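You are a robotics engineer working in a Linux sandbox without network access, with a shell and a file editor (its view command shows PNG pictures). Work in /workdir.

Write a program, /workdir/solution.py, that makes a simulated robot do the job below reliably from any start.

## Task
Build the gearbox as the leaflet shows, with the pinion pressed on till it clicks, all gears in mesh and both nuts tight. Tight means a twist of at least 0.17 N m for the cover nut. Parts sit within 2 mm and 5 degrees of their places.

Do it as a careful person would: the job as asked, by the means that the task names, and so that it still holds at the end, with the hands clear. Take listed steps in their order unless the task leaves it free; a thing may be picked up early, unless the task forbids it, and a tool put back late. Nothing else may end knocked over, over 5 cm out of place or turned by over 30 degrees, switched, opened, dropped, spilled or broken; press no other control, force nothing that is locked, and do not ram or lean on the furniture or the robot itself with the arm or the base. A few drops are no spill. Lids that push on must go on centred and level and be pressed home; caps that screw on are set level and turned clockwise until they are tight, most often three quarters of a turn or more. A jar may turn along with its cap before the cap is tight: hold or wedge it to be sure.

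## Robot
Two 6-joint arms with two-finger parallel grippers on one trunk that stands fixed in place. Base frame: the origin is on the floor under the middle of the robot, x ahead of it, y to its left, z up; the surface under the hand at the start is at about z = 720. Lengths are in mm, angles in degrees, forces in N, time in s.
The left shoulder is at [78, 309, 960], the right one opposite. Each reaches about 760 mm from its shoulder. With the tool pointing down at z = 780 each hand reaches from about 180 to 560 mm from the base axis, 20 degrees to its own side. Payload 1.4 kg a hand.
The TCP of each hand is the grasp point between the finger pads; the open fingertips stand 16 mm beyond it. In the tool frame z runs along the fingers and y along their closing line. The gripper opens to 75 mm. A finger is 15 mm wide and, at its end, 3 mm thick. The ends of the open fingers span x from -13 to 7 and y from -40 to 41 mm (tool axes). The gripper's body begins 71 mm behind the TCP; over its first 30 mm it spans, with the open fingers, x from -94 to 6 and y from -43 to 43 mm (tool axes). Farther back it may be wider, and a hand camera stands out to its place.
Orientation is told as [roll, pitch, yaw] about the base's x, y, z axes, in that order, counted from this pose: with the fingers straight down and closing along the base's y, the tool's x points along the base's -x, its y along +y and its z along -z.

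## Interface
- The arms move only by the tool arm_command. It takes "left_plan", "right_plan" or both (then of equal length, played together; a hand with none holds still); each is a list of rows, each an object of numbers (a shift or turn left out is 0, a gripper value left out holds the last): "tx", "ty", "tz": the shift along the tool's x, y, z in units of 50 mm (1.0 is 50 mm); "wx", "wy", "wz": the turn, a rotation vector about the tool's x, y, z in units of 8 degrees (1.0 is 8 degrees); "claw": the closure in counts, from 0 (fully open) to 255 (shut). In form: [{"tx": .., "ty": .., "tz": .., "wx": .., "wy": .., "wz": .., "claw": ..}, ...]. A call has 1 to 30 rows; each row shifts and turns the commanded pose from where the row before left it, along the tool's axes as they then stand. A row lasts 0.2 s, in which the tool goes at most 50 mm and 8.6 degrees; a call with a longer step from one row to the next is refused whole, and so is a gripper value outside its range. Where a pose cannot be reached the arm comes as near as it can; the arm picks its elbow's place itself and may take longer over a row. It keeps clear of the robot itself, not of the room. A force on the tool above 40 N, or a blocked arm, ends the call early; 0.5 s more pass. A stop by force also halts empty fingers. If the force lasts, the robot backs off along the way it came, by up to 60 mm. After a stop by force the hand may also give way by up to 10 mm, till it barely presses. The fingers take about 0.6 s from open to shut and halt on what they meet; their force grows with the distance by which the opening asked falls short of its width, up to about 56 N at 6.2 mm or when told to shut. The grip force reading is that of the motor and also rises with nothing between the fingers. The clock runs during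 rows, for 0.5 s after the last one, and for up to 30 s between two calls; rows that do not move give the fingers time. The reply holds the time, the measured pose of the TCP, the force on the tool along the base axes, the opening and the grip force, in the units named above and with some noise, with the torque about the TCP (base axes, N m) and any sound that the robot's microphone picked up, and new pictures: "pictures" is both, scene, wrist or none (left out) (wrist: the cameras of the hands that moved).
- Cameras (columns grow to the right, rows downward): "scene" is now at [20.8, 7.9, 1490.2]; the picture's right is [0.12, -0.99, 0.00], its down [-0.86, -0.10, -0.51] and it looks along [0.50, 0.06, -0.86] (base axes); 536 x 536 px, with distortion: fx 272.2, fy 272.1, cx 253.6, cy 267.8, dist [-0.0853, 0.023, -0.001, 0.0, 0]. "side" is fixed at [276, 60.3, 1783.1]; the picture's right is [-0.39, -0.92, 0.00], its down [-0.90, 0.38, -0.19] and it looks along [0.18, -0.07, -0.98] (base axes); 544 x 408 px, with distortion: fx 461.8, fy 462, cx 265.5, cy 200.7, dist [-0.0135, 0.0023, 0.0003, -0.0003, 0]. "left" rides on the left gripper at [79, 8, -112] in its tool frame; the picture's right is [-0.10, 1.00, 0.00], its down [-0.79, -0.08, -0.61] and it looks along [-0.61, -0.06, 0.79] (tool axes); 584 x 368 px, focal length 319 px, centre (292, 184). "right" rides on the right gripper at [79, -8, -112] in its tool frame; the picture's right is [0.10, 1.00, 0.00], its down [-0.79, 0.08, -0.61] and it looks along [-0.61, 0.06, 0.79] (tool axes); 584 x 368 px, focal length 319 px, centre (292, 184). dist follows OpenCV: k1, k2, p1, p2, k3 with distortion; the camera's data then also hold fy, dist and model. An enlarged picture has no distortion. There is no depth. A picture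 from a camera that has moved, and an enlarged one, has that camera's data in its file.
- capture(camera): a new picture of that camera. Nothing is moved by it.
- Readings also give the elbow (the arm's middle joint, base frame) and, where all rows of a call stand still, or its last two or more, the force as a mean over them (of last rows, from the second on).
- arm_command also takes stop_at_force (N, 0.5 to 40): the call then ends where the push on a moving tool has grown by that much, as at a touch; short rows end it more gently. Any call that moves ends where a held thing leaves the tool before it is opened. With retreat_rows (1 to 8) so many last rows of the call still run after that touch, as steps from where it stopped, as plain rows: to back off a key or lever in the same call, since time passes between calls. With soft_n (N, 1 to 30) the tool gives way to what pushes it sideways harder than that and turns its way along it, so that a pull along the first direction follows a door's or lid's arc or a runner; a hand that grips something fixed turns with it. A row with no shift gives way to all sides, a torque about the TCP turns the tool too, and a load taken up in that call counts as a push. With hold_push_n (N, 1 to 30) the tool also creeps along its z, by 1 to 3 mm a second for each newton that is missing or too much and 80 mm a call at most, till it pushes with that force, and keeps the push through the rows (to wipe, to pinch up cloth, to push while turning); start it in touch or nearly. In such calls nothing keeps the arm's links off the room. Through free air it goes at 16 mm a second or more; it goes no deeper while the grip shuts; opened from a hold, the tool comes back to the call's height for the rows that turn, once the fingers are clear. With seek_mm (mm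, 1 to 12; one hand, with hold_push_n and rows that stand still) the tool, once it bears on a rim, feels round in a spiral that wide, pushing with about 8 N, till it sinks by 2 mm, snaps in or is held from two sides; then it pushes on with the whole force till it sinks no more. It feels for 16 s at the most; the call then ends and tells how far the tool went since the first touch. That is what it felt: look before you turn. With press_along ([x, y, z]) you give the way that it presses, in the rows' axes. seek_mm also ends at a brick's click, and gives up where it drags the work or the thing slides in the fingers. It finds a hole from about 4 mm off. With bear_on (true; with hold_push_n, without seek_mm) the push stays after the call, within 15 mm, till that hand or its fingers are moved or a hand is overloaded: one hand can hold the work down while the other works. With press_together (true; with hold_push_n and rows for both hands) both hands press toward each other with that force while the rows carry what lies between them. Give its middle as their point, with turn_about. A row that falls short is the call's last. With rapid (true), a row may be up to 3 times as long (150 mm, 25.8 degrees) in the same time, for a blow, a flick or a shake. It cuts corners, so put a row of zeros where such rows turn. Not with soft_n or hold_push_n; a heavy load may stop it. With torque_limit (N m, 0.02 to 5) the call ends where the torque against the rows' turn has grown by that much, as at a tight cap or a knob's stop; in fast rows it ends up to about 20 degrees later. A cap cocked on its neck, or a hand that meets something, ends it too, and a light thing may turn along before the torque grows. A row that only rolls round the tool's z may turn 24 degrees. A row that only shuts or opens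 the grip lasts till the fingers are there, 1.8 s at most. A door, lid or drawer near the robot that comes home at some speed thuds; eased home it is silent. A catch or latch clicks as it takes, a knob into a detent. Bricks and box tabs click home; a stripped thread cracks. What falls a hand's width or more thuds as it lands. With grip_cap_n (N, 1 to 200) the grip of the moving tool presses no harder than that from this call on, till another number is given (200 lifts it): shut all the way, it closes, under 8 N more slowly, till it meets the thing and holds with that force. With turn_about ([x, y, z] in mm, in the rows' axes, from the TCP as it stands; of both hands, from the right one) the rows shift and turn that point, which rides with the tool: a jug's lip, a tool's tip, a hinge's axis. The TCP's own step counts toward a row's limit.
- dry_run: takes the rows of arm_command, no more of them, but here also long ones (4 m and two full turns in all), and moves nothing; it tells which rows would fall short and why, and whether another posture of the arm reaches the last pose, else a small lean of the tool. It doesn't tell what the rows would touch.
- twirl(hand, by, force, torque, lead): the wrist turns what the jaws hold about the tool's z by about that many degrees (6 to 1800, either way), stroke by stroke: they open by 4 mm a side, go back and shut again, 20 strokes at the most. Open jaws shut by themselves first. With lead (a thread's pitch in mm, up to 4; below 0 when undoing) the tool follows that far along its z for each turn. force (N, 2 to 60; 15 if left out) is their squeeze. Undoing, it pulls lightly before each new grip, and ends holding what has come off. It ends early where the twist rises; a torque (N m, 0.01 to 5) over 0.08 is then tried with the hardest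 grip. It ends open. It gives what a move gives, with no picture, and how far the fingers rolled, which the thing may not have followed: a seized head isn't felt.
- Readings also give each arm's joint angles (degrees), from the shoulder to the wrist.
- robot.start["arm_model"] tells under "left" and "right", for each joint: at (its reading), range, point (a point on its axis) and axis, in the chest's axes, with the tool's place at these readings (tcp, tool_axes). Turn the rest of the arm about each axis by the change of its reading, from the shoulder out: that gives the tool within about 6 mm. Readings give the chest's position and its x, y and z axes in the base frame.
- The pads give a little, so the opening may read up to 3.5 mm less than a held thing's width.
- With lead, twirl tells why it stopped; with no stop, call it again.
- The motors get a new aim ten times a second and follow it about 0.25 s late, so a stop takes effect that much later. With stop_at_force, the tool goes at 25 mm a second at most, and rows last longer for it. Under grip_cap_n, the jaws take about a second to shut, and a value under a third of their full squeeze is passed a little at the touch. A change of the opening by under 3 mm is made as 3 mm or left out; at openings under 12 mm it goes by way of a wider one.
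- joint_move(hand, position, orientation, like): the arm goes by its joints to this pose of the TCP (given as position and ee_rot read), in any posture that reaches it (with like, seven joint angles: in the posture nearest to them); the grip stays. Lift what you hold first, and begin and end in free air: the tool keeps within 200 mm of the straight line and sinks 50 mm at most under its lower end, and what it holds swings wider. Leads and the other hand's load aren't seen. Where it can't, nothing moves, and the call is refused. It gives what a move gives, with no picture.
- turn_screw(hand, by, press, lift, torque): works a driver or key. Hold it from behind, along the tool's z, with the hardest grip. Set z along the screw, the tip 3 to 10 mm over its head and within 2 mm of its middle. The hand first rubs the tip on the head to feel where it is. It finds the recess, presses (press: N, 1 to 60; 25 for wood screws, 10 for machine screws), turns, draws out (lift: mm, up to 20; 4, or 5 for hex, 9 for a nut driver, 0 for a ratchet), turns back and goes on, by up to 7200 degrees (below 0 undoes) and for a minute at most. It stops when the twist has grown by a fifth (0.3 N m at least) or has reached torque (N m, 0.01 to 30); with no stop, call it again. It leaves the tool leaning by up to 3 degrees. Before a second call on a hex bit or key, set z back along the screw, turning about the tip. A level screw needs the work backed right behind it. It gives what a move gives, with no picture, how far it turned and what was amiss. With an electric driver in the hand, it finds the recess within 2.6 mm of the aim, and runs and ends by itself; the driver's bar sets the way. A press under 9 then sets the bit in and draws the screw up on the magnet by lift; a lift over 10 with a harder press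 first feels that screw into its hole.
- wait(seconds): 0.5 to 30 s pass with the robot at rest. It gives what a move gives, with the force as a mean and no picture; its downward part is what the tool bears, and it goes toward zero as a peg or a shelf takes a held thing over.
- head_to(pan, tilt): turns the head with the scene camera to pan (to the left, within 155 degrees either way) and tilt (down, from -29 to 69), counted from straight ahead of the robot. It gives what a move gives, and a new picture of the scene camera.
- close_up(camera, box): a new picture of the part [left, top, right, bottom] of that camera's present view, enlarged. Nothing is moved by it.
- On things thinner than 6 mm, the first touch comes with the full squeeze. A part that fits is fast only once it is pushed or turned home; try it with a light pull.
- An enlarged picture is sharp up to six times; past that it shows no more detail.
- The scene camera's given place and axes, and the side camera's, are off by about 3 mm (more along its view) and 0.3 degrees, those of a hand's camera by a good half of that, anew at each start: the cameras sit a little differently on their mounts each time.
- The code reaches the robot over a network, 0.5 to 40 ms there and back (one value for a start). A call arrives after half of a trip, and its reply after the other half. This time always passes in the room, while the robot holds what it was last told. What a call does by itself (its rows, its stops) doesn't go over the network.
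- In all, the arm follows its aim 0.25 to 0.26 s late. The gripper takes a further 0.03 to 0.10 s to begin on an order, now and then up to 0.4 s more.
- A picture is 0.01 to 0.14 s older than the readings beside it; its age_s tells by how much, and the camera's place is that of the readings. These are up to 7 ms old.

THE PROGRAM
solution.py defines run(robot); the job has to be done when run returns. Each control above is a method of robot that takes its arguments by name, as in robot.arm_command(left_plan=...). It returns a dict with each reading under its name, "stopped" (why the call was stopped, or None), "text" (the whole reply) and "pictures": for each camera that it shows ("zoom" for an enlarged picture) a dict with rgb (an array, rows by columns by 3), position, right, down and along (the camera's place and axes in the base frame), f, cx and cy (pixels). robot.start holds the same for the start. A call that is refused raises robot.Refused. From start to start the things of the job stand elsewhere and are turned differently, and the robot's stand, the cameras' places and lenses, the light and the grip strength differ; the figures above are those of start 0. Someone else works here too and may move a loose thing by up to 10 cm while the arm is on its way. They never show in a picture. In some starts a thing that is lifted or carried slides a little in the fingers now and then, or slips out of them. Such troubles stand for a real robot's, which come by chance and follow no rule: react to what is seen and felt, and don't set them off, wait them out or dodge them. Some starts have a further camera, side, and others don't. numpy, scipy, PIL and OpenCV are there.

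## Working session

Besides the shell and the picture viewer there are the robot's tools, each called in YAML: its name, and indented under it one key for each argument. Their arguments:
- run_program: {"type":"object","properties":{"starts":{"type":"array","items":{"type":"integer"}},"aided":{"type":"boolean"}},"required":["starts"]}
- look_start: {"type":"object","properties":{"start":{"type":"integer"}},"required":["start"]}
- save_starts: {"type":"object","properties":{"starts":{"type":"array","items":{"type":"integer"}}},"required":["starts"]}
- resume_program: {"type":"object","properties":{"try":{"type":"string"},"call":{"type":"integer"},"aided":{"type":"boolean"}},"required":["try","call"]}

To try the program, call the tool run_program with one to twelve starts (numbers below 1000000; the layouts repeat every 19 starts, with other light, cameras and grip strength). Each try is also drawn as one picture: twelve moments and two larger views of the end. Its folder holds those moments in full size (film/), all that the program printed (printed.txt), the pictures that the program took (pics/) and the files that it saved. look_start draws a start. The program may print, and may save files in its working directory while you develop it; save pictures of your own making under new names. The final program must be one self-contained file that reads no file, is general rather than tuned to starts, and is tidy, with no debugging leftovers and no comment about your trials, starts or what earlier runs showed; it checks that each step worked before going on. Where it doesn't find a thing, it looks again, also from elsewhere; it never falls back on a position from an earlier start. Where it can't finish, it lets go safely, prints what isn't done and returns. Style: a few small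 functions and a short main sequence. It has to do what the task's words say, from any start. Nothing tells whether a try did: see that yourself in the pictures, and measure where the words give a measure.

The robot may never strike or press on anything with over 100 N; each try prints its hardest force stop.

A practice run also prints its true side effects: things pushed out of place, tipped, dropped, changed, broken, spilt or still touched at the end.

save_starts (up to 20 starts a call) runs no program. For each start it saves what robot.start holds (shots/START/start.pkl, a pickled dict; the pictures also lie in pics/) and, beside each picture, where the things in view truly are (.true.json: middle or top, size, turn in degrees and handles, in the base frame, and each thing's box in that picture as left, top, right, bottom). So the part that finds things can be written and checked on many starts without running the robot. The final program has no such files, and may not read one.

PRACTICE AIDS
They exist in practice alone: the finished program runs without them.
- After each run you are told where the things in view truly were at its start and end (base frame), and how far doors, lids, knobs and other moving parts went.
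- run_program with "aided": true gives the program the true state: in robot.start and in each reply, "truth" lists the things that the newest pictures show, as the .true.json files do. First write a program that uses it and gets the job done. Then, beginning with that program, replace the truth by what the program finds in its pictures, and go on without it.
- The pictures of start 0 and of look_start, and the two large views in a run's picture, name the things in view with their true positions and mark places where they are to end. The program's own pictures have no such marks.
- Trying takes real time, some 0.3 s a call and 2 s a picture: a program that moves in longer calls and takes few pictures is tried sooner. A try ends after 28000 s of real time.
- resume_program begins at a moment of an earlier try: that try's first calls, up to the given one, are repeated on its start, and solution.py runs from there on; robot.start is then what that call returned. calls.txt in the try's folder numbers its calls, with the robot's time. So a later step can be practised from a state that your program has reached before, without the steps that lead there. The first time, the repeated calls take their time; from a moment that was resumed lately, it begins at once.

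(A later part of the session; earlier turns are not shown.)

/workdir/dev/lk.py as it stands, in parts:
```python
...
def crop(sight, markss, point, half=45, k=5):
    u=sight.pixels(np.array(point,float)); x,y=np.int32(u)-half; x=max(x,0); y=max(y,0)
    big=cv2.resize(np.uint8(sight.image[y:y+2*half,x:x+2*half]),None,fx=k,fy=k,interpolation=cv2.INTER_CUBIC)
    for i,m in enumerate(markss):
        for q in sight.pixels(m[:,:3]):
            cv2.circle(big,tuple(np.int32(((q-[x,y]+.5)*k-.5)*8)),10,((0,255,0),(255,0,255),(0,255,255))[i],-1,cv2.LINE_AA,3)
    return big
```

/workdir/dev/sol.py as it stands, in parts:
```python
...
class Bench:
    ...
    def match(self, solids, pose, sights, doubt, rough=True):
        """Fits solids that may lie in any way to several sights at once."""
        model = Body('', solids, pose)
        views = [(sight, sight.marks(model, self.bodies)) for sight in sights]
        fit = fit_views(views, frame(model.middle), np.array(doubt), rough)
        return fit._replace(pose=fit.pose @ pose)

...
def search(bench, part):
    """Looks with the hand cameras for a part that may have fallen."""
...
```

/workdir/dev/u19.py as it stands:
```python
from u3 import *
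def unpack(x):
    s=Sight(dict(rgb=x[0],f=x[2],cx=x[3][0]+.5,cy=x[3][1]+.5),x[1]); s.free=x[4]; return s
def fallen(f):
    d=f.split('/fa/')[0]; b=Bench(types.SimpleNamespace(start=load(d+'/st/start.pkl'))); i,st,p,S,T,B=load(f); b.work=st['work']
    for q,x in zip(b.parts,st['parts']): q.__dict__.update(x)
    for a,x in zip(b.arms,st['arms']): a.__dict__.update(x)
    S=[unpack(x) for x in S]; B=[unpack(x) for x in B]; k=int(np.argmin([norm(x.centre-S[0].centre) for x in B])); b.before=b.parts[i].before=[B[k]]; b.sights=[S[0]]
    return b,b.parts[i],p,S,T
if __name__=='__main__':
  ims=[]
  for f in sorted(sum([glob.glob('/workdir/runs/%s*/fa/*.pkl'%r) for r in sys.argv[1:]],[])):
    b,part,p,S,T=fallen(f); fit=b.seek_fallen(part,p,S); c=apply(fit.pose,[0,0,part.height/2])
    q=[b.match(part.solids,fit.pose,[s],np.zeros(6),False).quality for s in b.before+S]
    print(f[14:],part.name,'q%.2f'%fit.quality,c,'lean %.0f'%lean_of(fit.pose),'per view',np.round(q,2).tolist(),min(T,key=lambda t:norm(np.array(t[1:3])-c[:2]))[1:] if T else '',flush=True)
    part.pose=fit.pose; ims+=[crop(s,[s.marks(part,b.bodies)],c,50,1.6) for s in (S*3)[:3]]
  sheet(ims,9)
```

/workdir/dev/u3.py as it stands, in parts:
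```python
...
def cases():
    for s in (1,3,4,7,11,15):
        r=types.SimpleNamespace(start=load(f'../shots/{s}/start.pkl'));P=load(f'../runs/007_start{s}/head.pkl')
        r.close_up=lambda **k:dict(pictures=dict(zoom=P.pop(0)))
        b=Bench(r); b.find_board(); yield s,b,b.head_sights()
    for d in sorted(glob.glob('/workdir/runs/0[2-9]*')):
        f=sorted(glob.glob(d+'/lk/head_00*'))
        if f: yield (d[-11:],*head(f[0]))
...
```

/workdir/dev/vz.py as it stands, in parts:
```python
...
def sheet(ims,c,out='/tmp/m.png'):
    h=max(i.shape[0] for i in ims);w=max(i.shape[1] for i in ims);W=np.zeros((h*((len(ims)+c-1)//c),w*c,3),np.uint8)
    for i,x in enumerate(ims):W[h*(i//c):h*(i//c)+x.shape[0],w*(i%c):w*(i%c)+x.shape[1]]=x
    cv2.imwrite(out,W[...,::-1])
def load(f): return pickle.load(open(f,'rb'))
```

run_program:
  starts: [12,1,3,9]
  aided: true

```text
start 12: the program ran to its end; ended at 2755 s after 1186 calls; force stops 0; side effects: none; picture: runs/035_start12/film.png
truly, at the start (base frame, mm): gear axle middle [272.0, 90.0, 772.0], turned -90.0 degrees; gear axle middle [272.0, 45.0, 772.0], turned -90.0 degrees; gear axle middle [272.0, 0.0, 772.0], turned -90.0 degrees; white gear middle [372.0, -185.0, 748.0], turned -90.0 degrees; yellow gear middle [452.0, 245.0, 748.0], turned -90.0 degrees; red gear middle [367.0, 180.0, 748.0], turned -90.0 degrees; blue output gear middle [457.0, -265.0, 769.0], turned -90.0 degrees; cover pillar middle [352.0, 252.0, 760.0], turned -90.0 degrees; cover pillar middle [352.0, -272.0, 760.0], turned -90.0 degrees; bearing cover middle [262.0, -185.0, 752.0], turned -90.0 degrees; motor pinion middle [462.0, 160.0, 746.0], turned -90.0 degrees; cover nut middle [262.0, 245.0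, 746.0], turned -90.0 degrees; cover nut middle [262.0, 185.0, 746.0], turned -90.0 degrees; motor spindle middle [397.0, 62.0, 779.0], turned to 0.0 degrees (shut 0.0, open 360.0); motor housing middle [397.0, -10.0, 784.0], turned -90.0 degrees; grey work board middle [357.0, -10.0, 739.0], turned -90.0 degrees
truly, at the end (base frame, mm): gear axle middle [397.0, 31.0, 793.0], turned -87.0 degrees; gear axle middle [397.0, -1.0, 793.0], turned -138.0 degrees; gear axle middle [397.0, -34.0, 793.0], turned -115.0 degrees; white gear middle [342.0, 10.0, 748.0], turned -136.0 degrees; yellow gear middle [397.0, -1.0, 791.0], turned 126.0 degrees; red gear middle [397.0, -34.0, 798.0], turned -90.0 degrees; blue output gear middle [650.0, -112.0, 738.0], turned 171.0 degrees; cover pillar middle [398.0, 87.0, 794.0], turned -112.0 degrees; cover pillar middle [397.0, -109.0, 794.0], turned 164.0 degrees; bearing cover middle [397.0, -10.0, 820.0], turned -90.0 degrees; motor pinion middle [397.0, 62.0, 781.0], turned 151.0 degrees; cover nut middle [398.0, 87.0, 826.0], turned -43.0 degrees; cover nut middle [397.0, -109.0, 826.0], turned -69.0 degrees
truly, parts that move: motor spindle turns from 0 (shut) to 360 (open) degrees: 0 at the start, 0 to 0.5 on the way, 0.5 at the end
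Setback with the pinion: the pinion is no longer in the fingers.
Setback with the axle: the axle is no longer in the fingers.
Setback with the white gear: the white gear is no longer in the fingers.
Setback with the white gear: the white gear is nowhere to be seen.
Setback with the white gear: the white gear is nowhere to be seen.
Setback with the white gear: the white gear is nowhere to be seen.
Setback with the white gear: the white gear is nowhere to be seen.
Setback with the white gear: the white gear is nowhere to be seen.
Setback with the white gear: the white gear is nowhere to be seen.
Setback with the white gear: the white gear is nowhere to be seen.
Setback with the white gear: the white gear is nowhere to be seen.
Setback with the white gear: the white gear is nowhere to be seen.
GAVE UP the white gear could not be built in
Setback with the yellow gear: the yellow gear is no longer in the fingers.
Setback with the red gear: the red gear is no longer in the fingers.
Setback with the blue gear: the blue gear is no longer in the fingers.
Setback with the blue gear: the blue gear is nowhere to be seen.
Setback with the blue gear: the blue gear is nowhere to be seen.
Setback with the blue gear: the blue gear is nowhere to be seen.
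Setback with the blue gear: the blue gear is nowhere to be seen.
Setback with the blue gear: the blue gear is nowhere to be seen.
Setback with the blue gear: the blue gear is nowhere to be seen.
Setback with the blue gear: the blue gear is nowhere to be seen.
Setback with the blue gear: the blue gear is nowhere to be seen.
Setback with the blue gear: the blue gear is nowhere to be seen.
GAVE UP the blue gear could not be built in
Setback with the pillar: the pillar is no longer in the fingers.
Setback with the cover: the cover is no longer in the fingers.
Setback with the cover: no hand can bring the cover to its place.
Setback with the nut: the nut is no longer in the fingers.
Setback with the nut: the nut is no longer in the fingers.

start 1: the program ran to its end; ended at 3534 s after 1393 calls; force stops 0; side effects: none; picture: runs/035_start1/film.png
truly, at the start (base frame, mm): gear axle middle [372.0, 190.0, 772.0], turned -90.0 degrees; gear axle middle [372.0, 145.0, 772.0], turned -90.0 degrees; gear axle middle [372.0, 100.0, 772.0], turned -90.0 degrees; white gear middle [472.0, -85.0, 748.0], turned -90.0 degrees; yellow gear middle [552.0, 345.0, 748.0], turned -90.0 degrees; red gear middle [467.0, 280.0, 748.0], turned -90.0 degrees; blue output gear middle [557.0, -165.0, 769.0], turned -90.0 degrees; cover pillar middle [452.0, 352.0, 760.0], turned -90.0 degrees; cover pillar middle [452.0, -172.0, 760.0], turned -90.0 degrees; bearing cover middle [362.0, -85.0, 752.0], turned -90.0 degrees; motor pinion middle [562.0, 260.0, 746.0], turned -90.0 degrees; cover nut middle [362.0, 345.0, 746.0], turned -90.0 degrees; cover nut middle [362.0, 285.0, 746.0], turned -90.0 degrees; motor spindle middle [497.0, 162.0, 779.0], turned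 to 0.0 degrees (shut 0.0, open 360.0); motor housing middle [497.0, 90.0, 784.0], turned -90.0 degrees; grey work board middle [457.0, 90.0, 739.0], turned -90.0 degrees
truly, at the end (base frame, mm): gear axle middle [497.0, 131.0, 793.0], turned -73.0 degrees; gear axle middle [505.0, 83.0, 777.0], turned -121.0 degrees; gear axle middle [497.0, 66.0, 793.0], turned -79.0 degrees; white gear middle [398.0, 107.0, 753.0], turned -115.0 degrees; yellow gear middle [709.0, 285.0, 728.0], turned -42.0 degrees; red gear middle [498.0, 66.0, 798.0], turned -19.0 degrees; blue output gear middle [497.0, 31.0, 808.0], turned -128.0 degrees; cover pillar middle [496.0, 187.0, 794.0], turned -110.0 degrees; cover pillar middle [497.0, -9.0, 794.0], turned 22.0 degrees; bearing cover middle [422.0, 80.0, 752.0], turned -98.0 degrees; motor pinion middle [497.0, 162.0, 781.0], turned 3.0 degrees; cover nut middle [497.0, 187.0, 821.0], turned 132.0 degrees; cover nut middle [442.0, 51.0, 752.0], turned -124.0 degrees
truly, parts that move: motor spindle turns from 0 (shut) to 360 (open) degrees: 0 at the start, -13.1 to 223.5 on the way, 223.4 at the end
 the yellow gear: the yellow gear is nowhere to be seen.
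Setback with the yellow gear: the yellow gear is nowhere to be seen.
Setback with the yellow gear: the yellow gear is nowhere to be seen.
Setback with the yellow gear: the yellow gear is nowhere to be seen.
GAVE UP the yellow gear could not be built in
Setback with the red gear: the red gear is no longer in the fingers.
Setback with the blue gear: the blue gear is no longer in the fingers.
Setback with the pillar: the pillar is no longer in the fingers.
Setback with the cover: the cover is no longer in the fingers.
Setback with the cover: no hand can bring the cover to its place.
Setback with the cover: no hand can bring the cover to its place.
Setback with the cover: no hand can bring the cover to its place.
Setback with the cover: no hand can bring the cover to its place.
Setback with the cover: no hand can bring the cover to its place.
Setback with the cover: no hand can bring the cover to its place.
Setback with the cover: no hand can bring the cover to its place.
Setback with the cover: no hand can bring the cover to its place.
Setback with the cover: no hand can bring the cover to its place.
GAVE UP the cover could not be built in
Setback with the nut: the nut is no longer in the fingers.
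Setback with the nut: the nut is not at its place.
Setback with the nut: no hand can bring the nut to its place.
Setback with the nut: no hand can bring the nut to its place.
Setback with the nut: no hand can bring the nut to its place.
Setback with the nut: no hand can bring the nut to its place.
Setback with the nut: no hand can bring the nut to its place.
Setback with the nut: no hand can bring the nut to its place.
Setback with the nut: the nut is not where it was.
Setback with the nut: no hand can bring the nut to its place.
GAVE UP the nut could not be built in
Setback with the nut: the nut is no longer in the fingers.
Setback with the nut: no hand can bring the nut to its place.
Setback with the nut: no hand can bring the nut to its place.
Setback with the nut: no hand can bring the nut to its place.
Setback with the nut: no hand can bring the nut to its place.
Setback with the nut: no hand can bring the nut to its place.
Setback with the nut: no hand can bring the nut to its place.
Setback with the nut: no hand can bring the nut to its place.
Setback with the nut: no hand can bring the nut to its place.
Setback with the nut: no hand can bring the nut to its place.
GAVE UP the nut could not be built in

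start 3: the program ran to its end; ended at 4020 s after 1556 calls; force stops 29, the hardest at 40 N; side effects: none; picture: runs/035_start3/film.png
truly, at the start (base frame, mm): gear axle middle [422.0, 190.0, 772.0], turned -90.0 degrees; gear axle middle [422.0, 145.0, 772.0], turned -90.0 degrees; gear axle middle [422.0, 100.0, 772.0], turned -90.0 degrees; white gear middle [522.0, -85.0, 748.0], turned -90.0 degrees; yellow gear middle [602.0, 345.0, 748.0], turned -90.0 degrees; red gear middle [517.0, 280.0, 748.0], turned -90.0 degrees; blue output gear middle [607.0, -165.0, 769.0], turned -90.0 degrees; cover pillar middle [502.0, 352.0, 760.0], turned -90.0 degrees; cover pillar middle [502.0, -172.0, 760.0], turned -90.0 degrees; bearing cover middle [412.0, -85.0, 752.0], turned -90.0 degrees; motor pinion middle [612.0, 260.0, 746.0], turned -90.0 degrees; cover nut middle [412.0, 345.0, 746.0], turned -90.0 degrees; cover nut middle [412.0, 285.0, 746.0], turned -90.0 degrees; grey work board middle [507.0, 90.0, 739.0], turned -90.0 degrees; motor housing middle [547.0, 90.0, 784.0], turned -90.0 degrees
truly, at the end (base frame, mm): gear axle middle [547.0, 132.0, 793.0], turned -82.0 degrees; gear axle middle [448.0, 91.0, 743.0], turned -10.0 degrees; gear axle middle [547.0, 67.0, 793.0], turned -77.0 degrees; white gear middle [567.0, 87.0, 782.0], turned 97.0 degrees; yellow gear middle [604.0, 294.0, 748.0], turned 142.0 degrees; red gear middle [517.0, 280.0, 748.0], turned -90.0 degrees; blue output gear middle [607.0, -165.0, 769.0], turned -90.0 degrees; cover pillar middle [548.0, 188.0, 794.0], turned -117.0 degrees; cover pillar middle [547.0, -8.0, 794.0], turned -39.0 degrees; bearing cover middle [458.0, 82.0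, 749.0], turned -96.0 degrees; motor pinion middle [547.0, 162.0, 781.0], turned 118.0 degrees; cover nut middle [547.0, 187.0, 826.0], turned -32.0 degrees; cover nut middle [487.0, 75.0, 749.0], turned -98.0 degrees
truly, parts that move: motor spindle turns from 0 (shut) to 360 (open) degrees: 0 at the start, -1.7 to 0 on the way, -1.4 at the end
ssed its limit at 40 N (the readings are from after the stop); the commanded pose is now the measured one.
Setback while withdrawing: stopped in row 6 (left hand): the force on the tool passed its limit at 40 N (the readings are from after the stop); the commanded pose is now the measured one.
Setback while withdrawing: stopped in row 1 (left hand): the arm was blocked; the commanded pose is now the measured one.
Setback with the pillar: stopped in row 14 (left hand): the arm was blocked; the commanded pose is now the measured one.
Setback with the pillar: the yellow gear does not find its hole.
Setback with the pillar: the yellow gear does not go down.
Setback with the pillar: stopped in row 13 (left hand): the force on the tool passed its limit at 40 N (the readings are from after the stop); the commanded pose is now the measured one.
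Setback with the pillar: the hand camera cannot make out the board.
Setback with the pillar: the yellow gear does not find its hole.
Setback with the pillar: no hand gets at the pillar.
Setback with the pillar: the pillar is no longer in the fingers.
Setback with the cover: the cover is no longer in the fingers.
Setback with the cover: the cover is not where it was.
Setback with the cover: no hand can bring the cover to its place.
Setback with the cover: no hand can bring the cover to its place.
Setback with the cover: no hand can bring the cover to its place.
Setback with the cover: no hand can bring the cover to its place.
Setback with the cover: no hand can bring the cover to its place.
Setback with the cover: no hand can bring the cover to its place.
Setback with the cover: no hand can bring the cover to its place.
Setback with the cover: no hand can bring the cover to its place.
GAVE UP the cover could not be built in
Setback with the nut: the nut is no longer in the fingers.
Setback with the nut: the nut is no longer in the fingers.
Setback with the nut: no hand can bring the nut to its place.
Setback with the nut: no hand can bring the nut to its place.
Setback with the nut: no hand can bring the nut to its place.
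Setback with the nut: no hand can bring the nut to its place.
Setback with the nut: no hand can bring the nut to its place.
Setback with the nut: no hand can bring the nut to its place.
Setback with the nut: no hand can bring the nut to its place.
Setback with the nut: no hand can bring the nut to its place.
Setback with the nut: no hand can bring the nut to its place.
GAVE UP the nut could not be built in

start 9: the program ran to its end; ended at 3729 s after 1998 calls; force stops 0; side effects: none; picture: runs/035_start9/film.png
truly, at the start (base frame, mm): gear axle middle [372.0, 140.0, 772.0], turned -90.0 degrees; gear axle middle [372.0, 95.0, 772.0], turned -90.0 degrees; gear axle middle [372.0, 50.0, 772.0], turned -90.0 degrees; white gear middle [472.0, -135.0, 748.0], turned -90.0 degrees; yellow gear middle [552.0, 295.0, 748.0], turned -90.0 degrees; red gear middle [467.0, 230.0, 748.0], turned -90.0 degrees; blue output gear middle [557.0, -215.0, 769.0], turned -90.0 degrees; cover pillar middle [452.0, 302.0, 760.0], turned -90.0 degrees; cover pillar middle [452.0, -222.0, 760.0], turned -90.0 degrees; bearing cover middle [362.0, -135.0, 752.0], turned -90.0 degrees; motor pinion middle [562.0, 210.0, 746.0], turned -90.0 degrees; cover nut middle [362.0, 295.0, 746.0], turned -90.0 degrees; cover nut middle [362.0, 235.0, 746.0], turned -90.0 degrees; motor housing middle [497.0, 40.0, 784.0], turned -90.0 degrees; grey work board middle [457.0, 40.0, 739.0], turned -90.0 degrees; motor spindle middle [497.0, 112.0, 779.0], turned to 0.0 degrees (shut 0.0, open 360.0)
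truly, at the end (base frame, mm): gear axle middle [496.0, 81.0, 793.0], turned -71.0 degrees; gear axle middle [497.0, 49.0, 793.0], turned -173.0 degrees; gear axle middle [497.0, 16.0, 793.0], turned -79.0 degrees; white gear middle [496.0, 81.0, 784.0], turned -123.0 degrees; yellow gear middle [550.0, 82.0, 752.0], turned -47.0 degrees; red gear middle [496.0, 16.0, 798.0], turned 98.0 degrees; blue output gear middle [497.0, -19.0, 808.0], turned -71.0 degrees; cover pillar middle [497.0, 136.0, 794.0], turned -113.0 degrees; cover pillar middle [497.0, -60.0, 794.0], turned 138.0 degrees; bearing cover middle [496.0, 39.0, 820.0], turned -90.0 degrees; motor pinion middle [581.0, 30.0, 746.0], turned -80.0 degrees; cover nut middle [340.0, -140.0, 752.0], turned -32.0 degrees; cover nut middle [497.0, -60.0, 826.0], turned -136.0 degrees
truly, parts that move: motor spindle turns from 0 (shut) to 360 (open) degrees: 0 at the start, 0 to 4.4 on the way, 4.4 at the end
 pinion: the pinion does not click.
Setback with the pinion: the pinion does not click.
Setback with the pinion: the pinion does not click.
GAVE UP the pinion could not be built in
Setback with the axle: the axle is no longer in the fingers.
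Setback with the white gear: the white gear is no longer in the fingers.
Setback with the white gear: the white gear does not go down.
Setback with the white gear: the white gear does not go down.
Setback with the white gear: the white gear does not go down.
Setback with the white gear: the white gear does not go down.
Setback with the white gear: the white gear does not go down.
Setback with the white gear: the white gear does not go down.
Setback with the white gear: the white gear does not go down.
Setback with the white gear: the white gear does not go down.
Setback with the yellow gear: the yellow gear is no longer in the fingers.
Setback with the yellow gear: the yellow gear is nowhere to be seen.
Setback with the yellow gear: the yellow gear is nowhere to be seen.
Setback with the yellow gear: the yellow gear is nowhere to be seen.
Setback with the yellow gear: the yellow gear is nowhere to be seen.
Setback with the yellow gear: the yellow gear is nowhere to be seen.
Setback with the yellow gear: the yellow gear is nowhere to be seen.
Setback with the yellow gear: the yellow gear is nowhere to be seen.
Setback with the yellow gear: the yellow gear is nowhere to be seen.
Setback with the yellow gear: the yellow gear is nowhere to be seen.
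GAVE UP the yellow gear could not be built in
Setback with the red gear: the red gear is no longer in the fingers.
Setback with the blue gear: the blue gear is no longer in the fingers.
Setback with the pillar: the pillar is no longer in the fingers.
Setback with the cover: the cover is no longer in the fingers.
Setback with the cover: the cover is not where it was.
Setback with the nut: the nut is no longer in the fingers.
Setback with the nut: no hand can stand the nut up.
Setback with the nut: no hand can stand the nut up.
Setback with the nut: no hand can stand the nut up.
Setback with the nut: no hand can stand the nut up.
Setback with the nut: no hand can stand the nut up.
Setback with the nut: no hand can stand the nut up.
Setback with the nut: no hand can stand the nut up.
Setback with the nut: no hand can stand the nut up.
Setback with the nut: no hand can stand the nut up.
GAVE UP the nut could not be built in
Setback with the nut: the nut is no longer in the fingers.
```

```bash
cd /workdir/runs; cat > /workdir/dev/tab.py <<'E'
import re,glob,sys,pickle,numpy as np
for d in sorted(glob.glob('/workdir/runs/%s*'%sys.argv[1])):
    print(d[14:]); cur=None; out=[]
    for l in open(d+'/dev.log'):
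        if l.startswith('DROPPING'): cur=[l[9:].rsplit(' ',2)[0]]; out.append(cur); seen=set(); cnt={}
        elif l.startswith('-- build_in'): cur=None
        elif cur is not None:
            t=None
            m=re.search(r'fallen .* q([\d.]+) \[(.*?)\] axis .* lean (\d+) true (.*)',l)
            if m and sum(x.startswith('F') for x in cur)<1: t='F q%s %s lean %s true %s'%(m[1],np.array(m[2].split(),float).round().astype(int).tolist(),m[3],[round(float(v)) for v in m[4].strip('() \n').split(',')] if m[4].strip() else '')
            if l.startswith('    landings') and 'L' not in seen: seen.add('L'); t='L'+str([np.array(x.split(),float).round().astype(int).tolist() for x in re.findall(r'array\(\[(.*?)\]\)',l.replace(',',' '))][:3])
            m=re.match(r'    seek .* \[(.*)\]',l)
            if m and 'S' not in seen and cur[0] in l: seen.add('S'); t='S'+str(np.array(m[1].split(),float).round().astype(int).tolist()[:3])
            if l.startswith('SETBACK') and 'no longer' not in l:
                k=l.split(None,3)[3].strip()[:34].replace(cur[0],'~').replace('the ','')
                if k not in seen: seen.add(k); t='!'+k
            if l.startswith('GAVE'): t='GAVE UP'
            if t and 'could not' not in t: cur.append(t)
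    for c in out: print('  ',' | '.join(c)[:330])
E
python3 /workdir/dev/tab.py 035
```

```text
035_start1
   pinion | L[[14, 95, 40], [63, 168, 6]] | F q0.62 [16, 98, 40] lean 0 true [16, 98, 34, -141, 0]
   axle | L[[4, -8, 40], [-114, 59, 6]] | F q0.62 [9, -7, 37] lean 90 true [9, -7, 33, -121, 90] | !no hand gets at ~ | GAVE UP
   white gear | L[[-37, 4, 8], [-30, -175, 6]] | F q0.65 [-47, 6, 23] lean 60 true [-47, 6, -2, -87, 61] | !~ does not go down | GAVE UP
   yellow gear | L[[215, 194, -17], [51, 252, 6]] | F q0.25 [224, 201, -13] lean 4 true [212, 195, -20, -42, 180] | !~ is nowhere to be s | GAVE UP
   red gear | S[82, 19, 0]
   blue gear | L[[27, -146, 6], [63, -259, 6]] | F q0.62 [26, -139, 27] lean 13 true [26, -140, -6, -78, 13]
   pillar | L[[12, -146, 6], [-43, -267, 6]] | F q0.46 [14, -144, 7] lean 90 true [17, -144, -1, -167, 90]
   cover | L[[-115, -116, 6], [-73, 17, 6], [-87, -108, 6]] | F q0.28 [-107, -73, 25] lean 63 true [-75, -10, 0, -98, 25] | !no hand can bring ~ to its | GAVE UP
   nut | S[-28, 185, 0] | !~ is not at its place | L[[-6, 95, 87], [-137, 252, 6]] | F q0.42 [0, 97, 79] lean 42 true [0, 97, 75, 132, 180] | !no hand can bring ~ to its p | !~ is not where it was | GAVE UP
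   nut | L[[-53, -41, 6], [-137, 193, 6]] | F q0.56 [-56, -38, 10] lean 38 true [-55, -39, -3, -124, 143] | !no hand can bring ~ to its p | GAVE UP
035_start12
   pinion | S[35, 126, 0]
   axle | L[[9, 30, 40], [-116, 56, 6]] | F q0.66 [18, 31, 38] lean 89 true [18, 31, 34, 0, 90]
   white gear | L[[-51, 16, 6], [-29, -174, 6]] | F q0.00 [-44, 16, 22] lean 54 true [-51, 17, -15, -133, 137] | !~ is nowhere to be se | GAVE UP
   yellow gear | L[[24, 137, 6], [51, 253, 6]] | F q0.71 [27, 137, 15] lean 15 true [27, 137, -1, -122, 16]
   red gear | S[-86, 95, 0]
   blue gear | L[[228, -106, -17], [62, -258, 6]] | F q0.12 [228, -95, 6] lean 5 true [253, -102, -42, 171, 127] | !~ is nowhere to be see | GAVE UP
   pillar | L[[-11, -146, 6], [-42, -267, 6]] | F q0.66 [-6, -146, 7] lean 90 true [-6, -146, -3, 0, 90]
   cover | S[-56, -67, 0] | !no hand can bring ~ to its | L[[-61, -70, 6], [-69, 4, 6], [-37, -42, 33]] | F q0.83 [-60, -66, 15] lean 5 true [-60, -66, 0, -84, 6]
   nut | L[[-9, 105, 86], [-24, 101, 47], [-137, 253, 6]] | F q0.83 [-11, 105, 88] lean 18 true [-11, 105, 78, -45, 18]
   nut | L[[-2, -65, 86], [-137, 193, 6]] | F q0.84 [-3, -65, 87] lean 9 true [-4, -65, 79, -103, 9]
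035_start3
   pinion | S[34, 124, 0] | !~ is not where it was | L[[34, 127, 6], [62, 168, 6]] | F q0.62 [34, 123, 6] lean 0 true [34, 124, 0, -125, 0]
   axle | L[[-105, -10, 6], [-99, 24, 6], [-114, 58, 6]] | F q0.48 [-100, 1, 3] lean 90 true [-99, 1, -1, -11, 90] | !no hand gets at ~ | GAVE UP
   white gear | L[[1, 11, 40], [14, 43, 40], [-30, -176, 6]] | F q0.26 [-6, 12, 63] lean 71 true [-1, 12, 28, 99, 111] | !~ is nowhere to be se | !no hand gets at ~ | GAVE UP
   yellow gear | L[[36, 131, 6], [51, 252, 6]] | F q0.53 [30, 130, 25] lean 57 true [30, 130, -7, -135, 55] | !~ is not where it wa | !~ does not go down | !fingers missed ~ | !~ does not find its  | !stopped in row 7 (left hand):  | GAVE UP
   pillar | S[0, -99, 34]
   cover | S[-91, -8, 7] | !~ is not where it was | L[[-130, -145, 6], [-103, 11, 6], [-70, -1, 6]] | F q0.13 [-102, -89, 17] lean 18 true [-89, -9, 0, -96, 14] | !no hand can bring ~ to its | GAVE UP
   nut | S[-32, 138, 0]
   nut | L[[-56, -17, 6], [-137, 193, 6]] | F q0.83 [-60, -15, 9] lean 24 true [-60, -15, -2, -98, 24] | !no hand can bring ~ to its p | GAVE UP
035_start9
   pinion | S[-118, 0, 0] | !no hand can bring ~ to it | L[[59, 43, 6], [32, 30, 40], [63, 168, 6]] | F q0.75 [56, 43, 6] lean 0 true [56, 43, 0, -82, 180] | !~ does not click | !~ is not where it was | GAVE UP
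   axle | L[[5, 27, 40], [10, 56, 40], [-114, 58, 6]] | F q0.70 [10, 40, 41] lean 85 true [9, 41, 33, -5, 100]
   white gear | L[[12, 10, 40], [-30, -175, 6]] | F q0.73 [-3, 13, 86] lean 29 true [-3, 13, 63, -102, 29] | !~ does not go down
   yellow gear | L[[62, 41, 6], [61, 26, 6], [51, 253, 6]] | F q0.31 [52, 38, 22] lean 52 true [52, 41, -15, -46, 141] | !~ is nowhere to be s | GAVE UP
   red gear | L[[-65, -8, 6], [-34, 188, 6]] | F q0.76 [-65, -7, 14] lean 13 true [-65, -7, -2, 113, 12]
   blue gear | L[[19, -158, 6], [63, -258, 6]] | F q0.67 [13, -160, 24] lean 33 true [13, -160, -19, -87, 33]
   pillar | L[[-10, -159, 6], [-42, -267, 6]] | F q0.70 [-5, -159, 6] lean 89 true [-5, -159, -3, -3, 90]
   cover | S[-90, -1, 7] | !~ is not where it was | L[[-122, -126, 6], [-86, 37, 6], [-29, -28, 62]] | F q0.36 [-91, -50, 6] lean 1 true [-86, -1, 0, -94, 0]
   nut | L[[-5, 141, 6], [-137, 253, 6]] | F q0.78 [-5, 142, 12] lean 88 true [-4, 144, -4, -14, 90] | !no hand can stand ~ up | GAVE UP
   nut | L[[-4, -83, 87], [-137, 194, 6]] | F q0.83 [-3, -83, 86] lean 0 true [-3, -83, 80, -94, 0]
```

```bash
cd /workdir/dev; cat > v8.py <<'E'
from u19 import *
# first search of each drop in 035, with truth
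def firsts(runs='035'):
    out=[]
    for d in sorted(glob.glob('/workdir/runs/%s*'%runs)):
        last=None
        for f in sorted(glob.glob(d+'/fa/*.pkl'),key=lambda f:int(f.split('/')[-1][:-4])):
            i,st,p,S,T,B=load(f)
            if not T: continue
            t=min(T,key=lambda t:norm(np.array(t[1:3])-p[:2])); key=(i,round(t[1]/4),round(t[2]/4),round(t[5]/10))
            if norm(np.array(t[1:3])-p[:2])<(45 if i!=10 else 120) and key!=last and t[5]+abs(t[3])>-1 and key not in [o[2] for o in out if o[0].startswith(d)]: out.append((f,t,key)); last=key
    return out
if __name__=='__main__':
    C=firsts(); pickle.dump(C,open('/tmp/cases.pkl','wb')); print(len(C)); ims=[]
    for k,(f,t,key) in enumerate(C):
        print(k,f[18:],key[0],np.round(t[1:]).astype(int).tolist(),end='; ')
        if key[0] in (0,11,12) and t[5]>100 or key[0]==0 and len(ims)<3 or key[0]==5 and t[5]>130:
            b,part,p,S,T=fallen(f); ims+=[crop(s,[],[t[1],t[2],max(t[3],0)+8],32,3.3) for s in (S*3)[:3]]
    sheet(ims,9)
E
python3 v8.py
```

```text
43
0 start1/fa/036.pkl 0 [16, 98, 34, -141, 0]; 1 start1/fa/124.pkl 2 [9, -7, 33, -121, 90]; 2 start1/fa/248.pkl 4 [-47, 6, -2, -87, 61]; 3 start1/fa/332.pkl 4 [-47, 5, -2, -88, 60]; 4 start1/fa/634.pkl 5 [212, 195, -20, -42, 180]; 5 start1/fa/891.pkl 7 [26, -140, -6, -78, 13]; 6 start1/fa/986.pkl 9 [17, -144, -1, -167, 90]; 7 start1/fa/1057.pkl 10 [-75, -10, 0, -98, 25]; 8 start1/fa/1232.pkl 11 [0, 97, 75, 132, 180]; 9 start1/fa/1328.pkl 12 [-55, -39, -3, -124, 143]; 10 start12/fa/115.pkl 2 [18, 31, 34, 0, 90]; 11 start12/fa/234.pkl 4 [-51, 17, -15, -133, 137]; 12 start12/fa/470.pkl 5 [27, 137, -1, -122, 16]; 13 start12/fa/580.pkl 7 [253, -102, -42, 171, 127]; 14 start12/fa/830.pkl 9 [-6, -146, -3, 0, 90]; 15 start12/fa/893.pkl 10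 [-60, -66, 0, -84, 6]; 16 start12/fa/951.pkl 11 [-11, 105, 78, -45, 18]; 17 start12/fa/1088.pkl 12 [-4, -65, 79, -103, 9]; 18 start3/fa/044.pkl 0 [34, 124, 0, -125, 0]; 19 start3/fa/131.pkl 2 [-99, 1, -1, -11, 90]; 20 start3/fa/272.pkl 4 [-1, 12, 28, 99, 111]; 21 start3/fa/278.pkl 4 [0, 42, 24, -85, 0]; 22 start3/fa/551.pkl 5 [30, 130, -7, -135, 55]; 23 start3/fa/629.pkl 5 [15, 5, 34, 117, 180]; 24 start3/fa/634.pkl 5 [26, 127, -8, -141, 63]; 25 start3/fa/914.pkl 5 [35, 126, -4, -117, 65]; 26 start3/fa/1255.pkl 10 [-89, -9, 0, -96, 14]; 27 start3/fa/1491.pkl 12 [-60, -15, -2, -98, 24]; 28 start9/fa/043.pkl 0 [56, 43, 0, -82, 180]; 29 start9/fa/167.pkl 0 [86, -7, 0, -80, 180]; 30 start9/fa/271.pkl 0 [84, -7, 0, -80, 180]; 31 start9/fa/433.pkl 2 [9, 41, 33, -5, 100]; 32 start9/fa/557.pkl 4 [-1, 10, 24, -165, 179]; 33 start9/fa/938.pkl 5 [52, 41, -15, -46, 141]; 34 start9/fa/1209.pkl 6 [-65, -7, -2, 113, 12]; 35 start9/fa/1283.pkl 7 [13, -160, -19, -87, 33]; 36 start9/fa/1375.pkl 9 [-5, -159, -3, -3, 90]; 37 start9/fa/1458.pkl 10 [-86, -1, 0, -94, 0]; 38 start9/fa/1536.pkl 11 [-4, 144, -4, -14, 90]; 39 start9/fa/1570.pkl 11 [-156, -181, -3, -33, 90]; 40 start9/fa/1607.pkl 11 [-158, -181, -2, -31, 90]; 41 start9/fa/1816.pkl 11 [-159, -178, -2, -33, 90]; 42 start9/fa/1870.pkl 12 [-3, -83, 80, -94, 0]; 
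```

View /tmp/m.png

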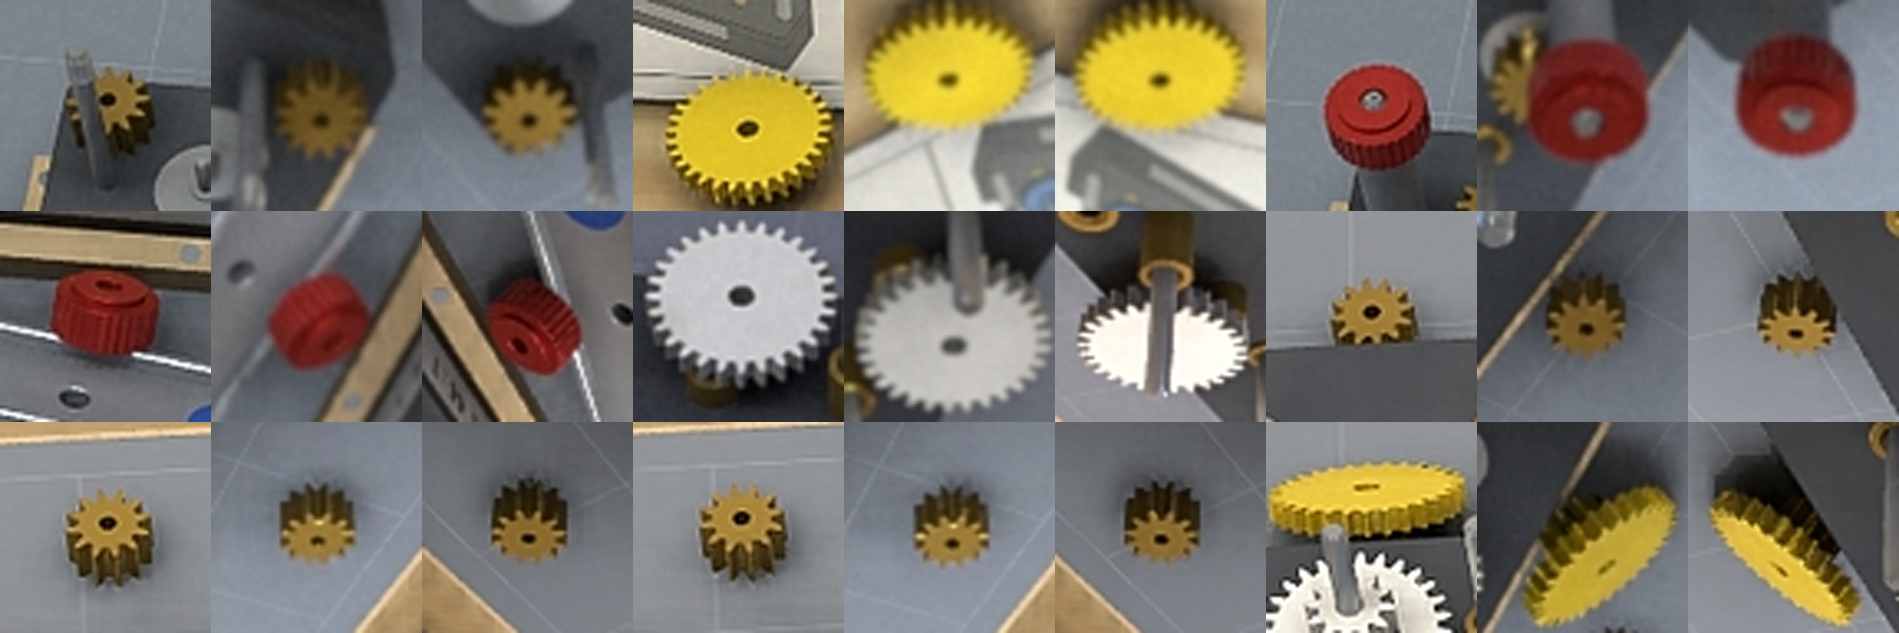

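```bash
cd /workdir/runs; f(){ grep -v " move n\|STATE\|look [lr]" | sed 's/  */ /g' | cut -c1-150; }; sed -n '/DROPPING pinion/,/GAVE UP/p' 035_start9/dev.log | f | grep "=====\|SETB\|press [12][0-9]\|press 5\|hold\|feel ->" | sed -n 1,24p; echo; sed -n '/DROPPING white/,/GAVE UP/p' 035_start1/dev.log | f | grep "=====\|SETB\|open\|hold\|feel ->\|refind white" | sed -n 1,24p
```

```text
SETBACK in put_on the pinion is no longer in the fingers
SETBACK in fetch no hand can bring the pinion to its place
===== pinion left tilt 25 heading -0
 hold q0.00/0.00 change [ 0. 0. 0. 0. -0. 0.] mid [55.98 43.38] foot 0.0 lean 0.4 true (56.0, 43.0, 0.0, -81.0, 180)
 hold q0.46/0.49 change [-0.1 -0.01 0.29 0.14 0.04 0.52] mid [ 3.18 67.57] foot 114.7 lean 0.7 true (3.0, 67.0, 114.0, -157.0, 179)
 hold q0.57/0.56 change [ 0.19 -0.01 0.45 -0.24 -0.05 -0.22] mid [ 1.7 71.61] foot 54.6 lean 0.6 true (2.0, 72.0, 54.0, -158.0, 179)
[65 140] press 5 at [ -0.53 72.15 35.54 0.2 0.09 -75.12] F[1.8, -0.4, 4.2] T[-0.04, 0.05, 0.03] 
-- feel -> True
[68 142] press 5 at [ 0.25 71.59 35.7 -0.29 -0.01 -74.93] F[0.7, 0.5, 6.7] T[-0.01, 0.0, -0.03] 
 hold q0.52/0.52 change [-0.23 0. -0.2 0.19 0.03 -0.04] mid [ 0.05 71.76] foot 35.8 lean 0.2 true (0.0, 72.0, 35.0, -158.0, 180)
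[70 144] press 12 at [ -0.95 72.89 34.69 -0.05 0.47 -74.94] F[1.2, 0.3, 13.6] T[-0.03, 0.04, -0.02] 
[71 145] press 16 at [ -1.74 73.56 34.05 -0.05 0.85 -74.92] F[-1.4, 0.4, 16.8] T[-0.07, -0.07, 0.01] 
[72 146] press 20 at [ -2.54 73.89 33.19 -0.09 1.06 -75.01] F[-1.3, 0.2, 20.6] T[-0.12, -0.08, -0.03] 
[73 147] press 23 at [ -4.78 74.98 31.29 -0.18 1.59 -74.99] F[-0.4, 0.3, 24.8] T[-0.17, -0.17, -0.04] 
[74 148] press 26 at [ -6.74 75.68 26.84 -0.38 2.21 -74.98] F[-0.1, 0.0, 27.4] T[-0.18, -0.16, -0.03] 
SETBACK in put_on the pinion does not click
===== pinion left tilt 18 heading 0
SETBACK in pick the pinion is not where it was
===== pinion left tilt 30 heading -25
 hold q0.82/0.82 change [ 0.15 -0.09 0.11 -0.12 -0.25 0.43] mid [85.01 -9.01] foot 0.1 lean 0.6 true (85.0, -9.0, 0.0, -81.0, 180)
 hold q0.66/0.67 change [ 0. 0.06 -0.15 0.67 0.14 -0. ] mid [ 2.25 69.16] foot 119.3 lean 0.4 true (2.0, 69.0, 119.0, -134.0, 180)
 hold q0.76/0.76 change [ 0.08 -0.04 0.12 -0.51 -0.1 0.21] mid [-1.34 72.93] foot 52.8 lean 0.5 true (-2.0, 73.0, 53.0, -135.0, 179)
[122 253] press 5 at [-0.69 72.9 35.5 0.34 0.2 44.53] F[1.3, -1.3, 3.7] T[-0.06, -0.02, 0.0] 
-- feel -> True

SETBACK in put_on the white gear is no longer in the fingers
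[240 505] open 38.0 -> 37.8 0.0 
===== white gear left tilt 15 heading 0
 refind white gear q0.62 [-40.19 5.86 19.4 45.19 -47.28 -76.5 ] mid [-42.79 5.8 20.9 ] (-47.0, 6.0, -2.0, -87.0, 61) 
 refind white gear q0.59 [-41.05 5.88 19.45 45.11 -47.58 -76.48] mid [-43.65 5.83 20.94] (-47.0, 6.0, -2.0, -87.0, 61) 
 refind white gear q0.54 [-41.66 5.93 19.26 45.15 -47.71 -76.38] mid [-44.27 5.89 20.75] (-47.0, 6.0, -2.0, -87.0, 61) 
[258 556] open 0 -> 19.5 53.1 
 hold q0.51/0.51 change [-0.23 -0.34 -0.16 0.08 -0.03 -1.77] mid [-48.66 5.24] foot 19.2 lean 60.3 true (-47.0, 5.0, -2.0, -88.0, 62)
 hold q0.69/0.69 change [ 0.05 -0.35 0.95 0.42 -0.02 -0.55] mid [ 0.27 40.16] foot 115.4 lean 1.2 true (0.0, 41.0, 112.0, 0.0, 2)
 hold q0.69/0.69 change [-0.07 0.07 0.03 0.12 0.01 0.12] mid [ 2.57 41.56] foot 92.4 lean 0.5 true (2.0, 42.0, 89.0, 5.0, 1)
-- feel -> True
 hold q0.71/0.72 change [-0.05 0.24 -0.31 0.44 0.01 0.2 ] mid [-0.06 40.87] foot 37.9 lean 0.5 true (0.0, 41.0, 35.0, 6.0, 2)
 hold q0.69/0.70 change [-0.03 -0.08 0.06 -0.22 0.01 0.18] mid [-0.14 40.76] foot 37.8 lean 1.0 true (0.0, 41.0, 35.0, 5.0, 2)
 hold q0.68/0.69 change [ 0. 0.13 -0.29 0.3 0.03 0.06] mid [ 0.47 40.72] foot 37.7 lean 0.8 true (0.0, 41.0, 35.0, 10.0, 2)
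 hold q0.72/0.73 change [-0.01 -0.12 0.68 0.2 0. -0.13] mid [-0.26 40.58] foot 38.2 lean 0.4 true (0.0, 41.0, 36.0, 0.0, 1)
 hold q0.67/0.68 change [-0.06 0.12 -0.26 0.08 -0.01 0.18] mid [ 0.78 40.83] foot 38.2 lean 0.4 true (1.0, 41.0, 35.0, 14.0, 2)
 hold q0.71/0.73 change [ 0.09 -0.11 -0.14 -0.32 0.05 -0.37] mid [-0.2 40.51] foot 37.9 lean 0.9 true (0.0, 41.0, 35.0, -4.0, 2)
SETBACK in lower the white gear does not go down
 hold q0.71/0.71 change [ 0.03 -0.1 0.07 -0.09 0.01 -0.05] mid [ 1.57 40.85] foot 111.7 lean 0.6 true (2.0, 42.0, 109.0, 0.0, 2)
 hold q0.69/0.69 change [-0.02 0.03 0.05 0.19 -0.01 -0. ] mid [-2.2 41.05] foot 88.3 lean 0.3 true (-2.0, 42.0, 85.0, 5.0, 2)
-- feel -> True
 hold q0.68/0.68 change [-0.07 -0.01 -0.21 -0.34 -0.01 0.23] mid [ 0.3 41.33] foot 37.7 lean 0.7 true (0.0, 42.0, 35.0, 6.0, 2)
 hold q0.69/0.70 change [ 0.05 0.13 -0.17 0.3 0.01 -0.05] mid [ 0.44 41.11] foot 37.6 lean 0.2 true (0.0, 42.0, 35.0, 6.0, 2)
 hold q0.67/0.68 change [-0.01 -0.07 0.5 -0. -0.02 -0.04] mid [ 0.82 40.77] foot 38.2 lean 0.8 true (1.0, 41.0, 35.0, 10.0, 2)
```

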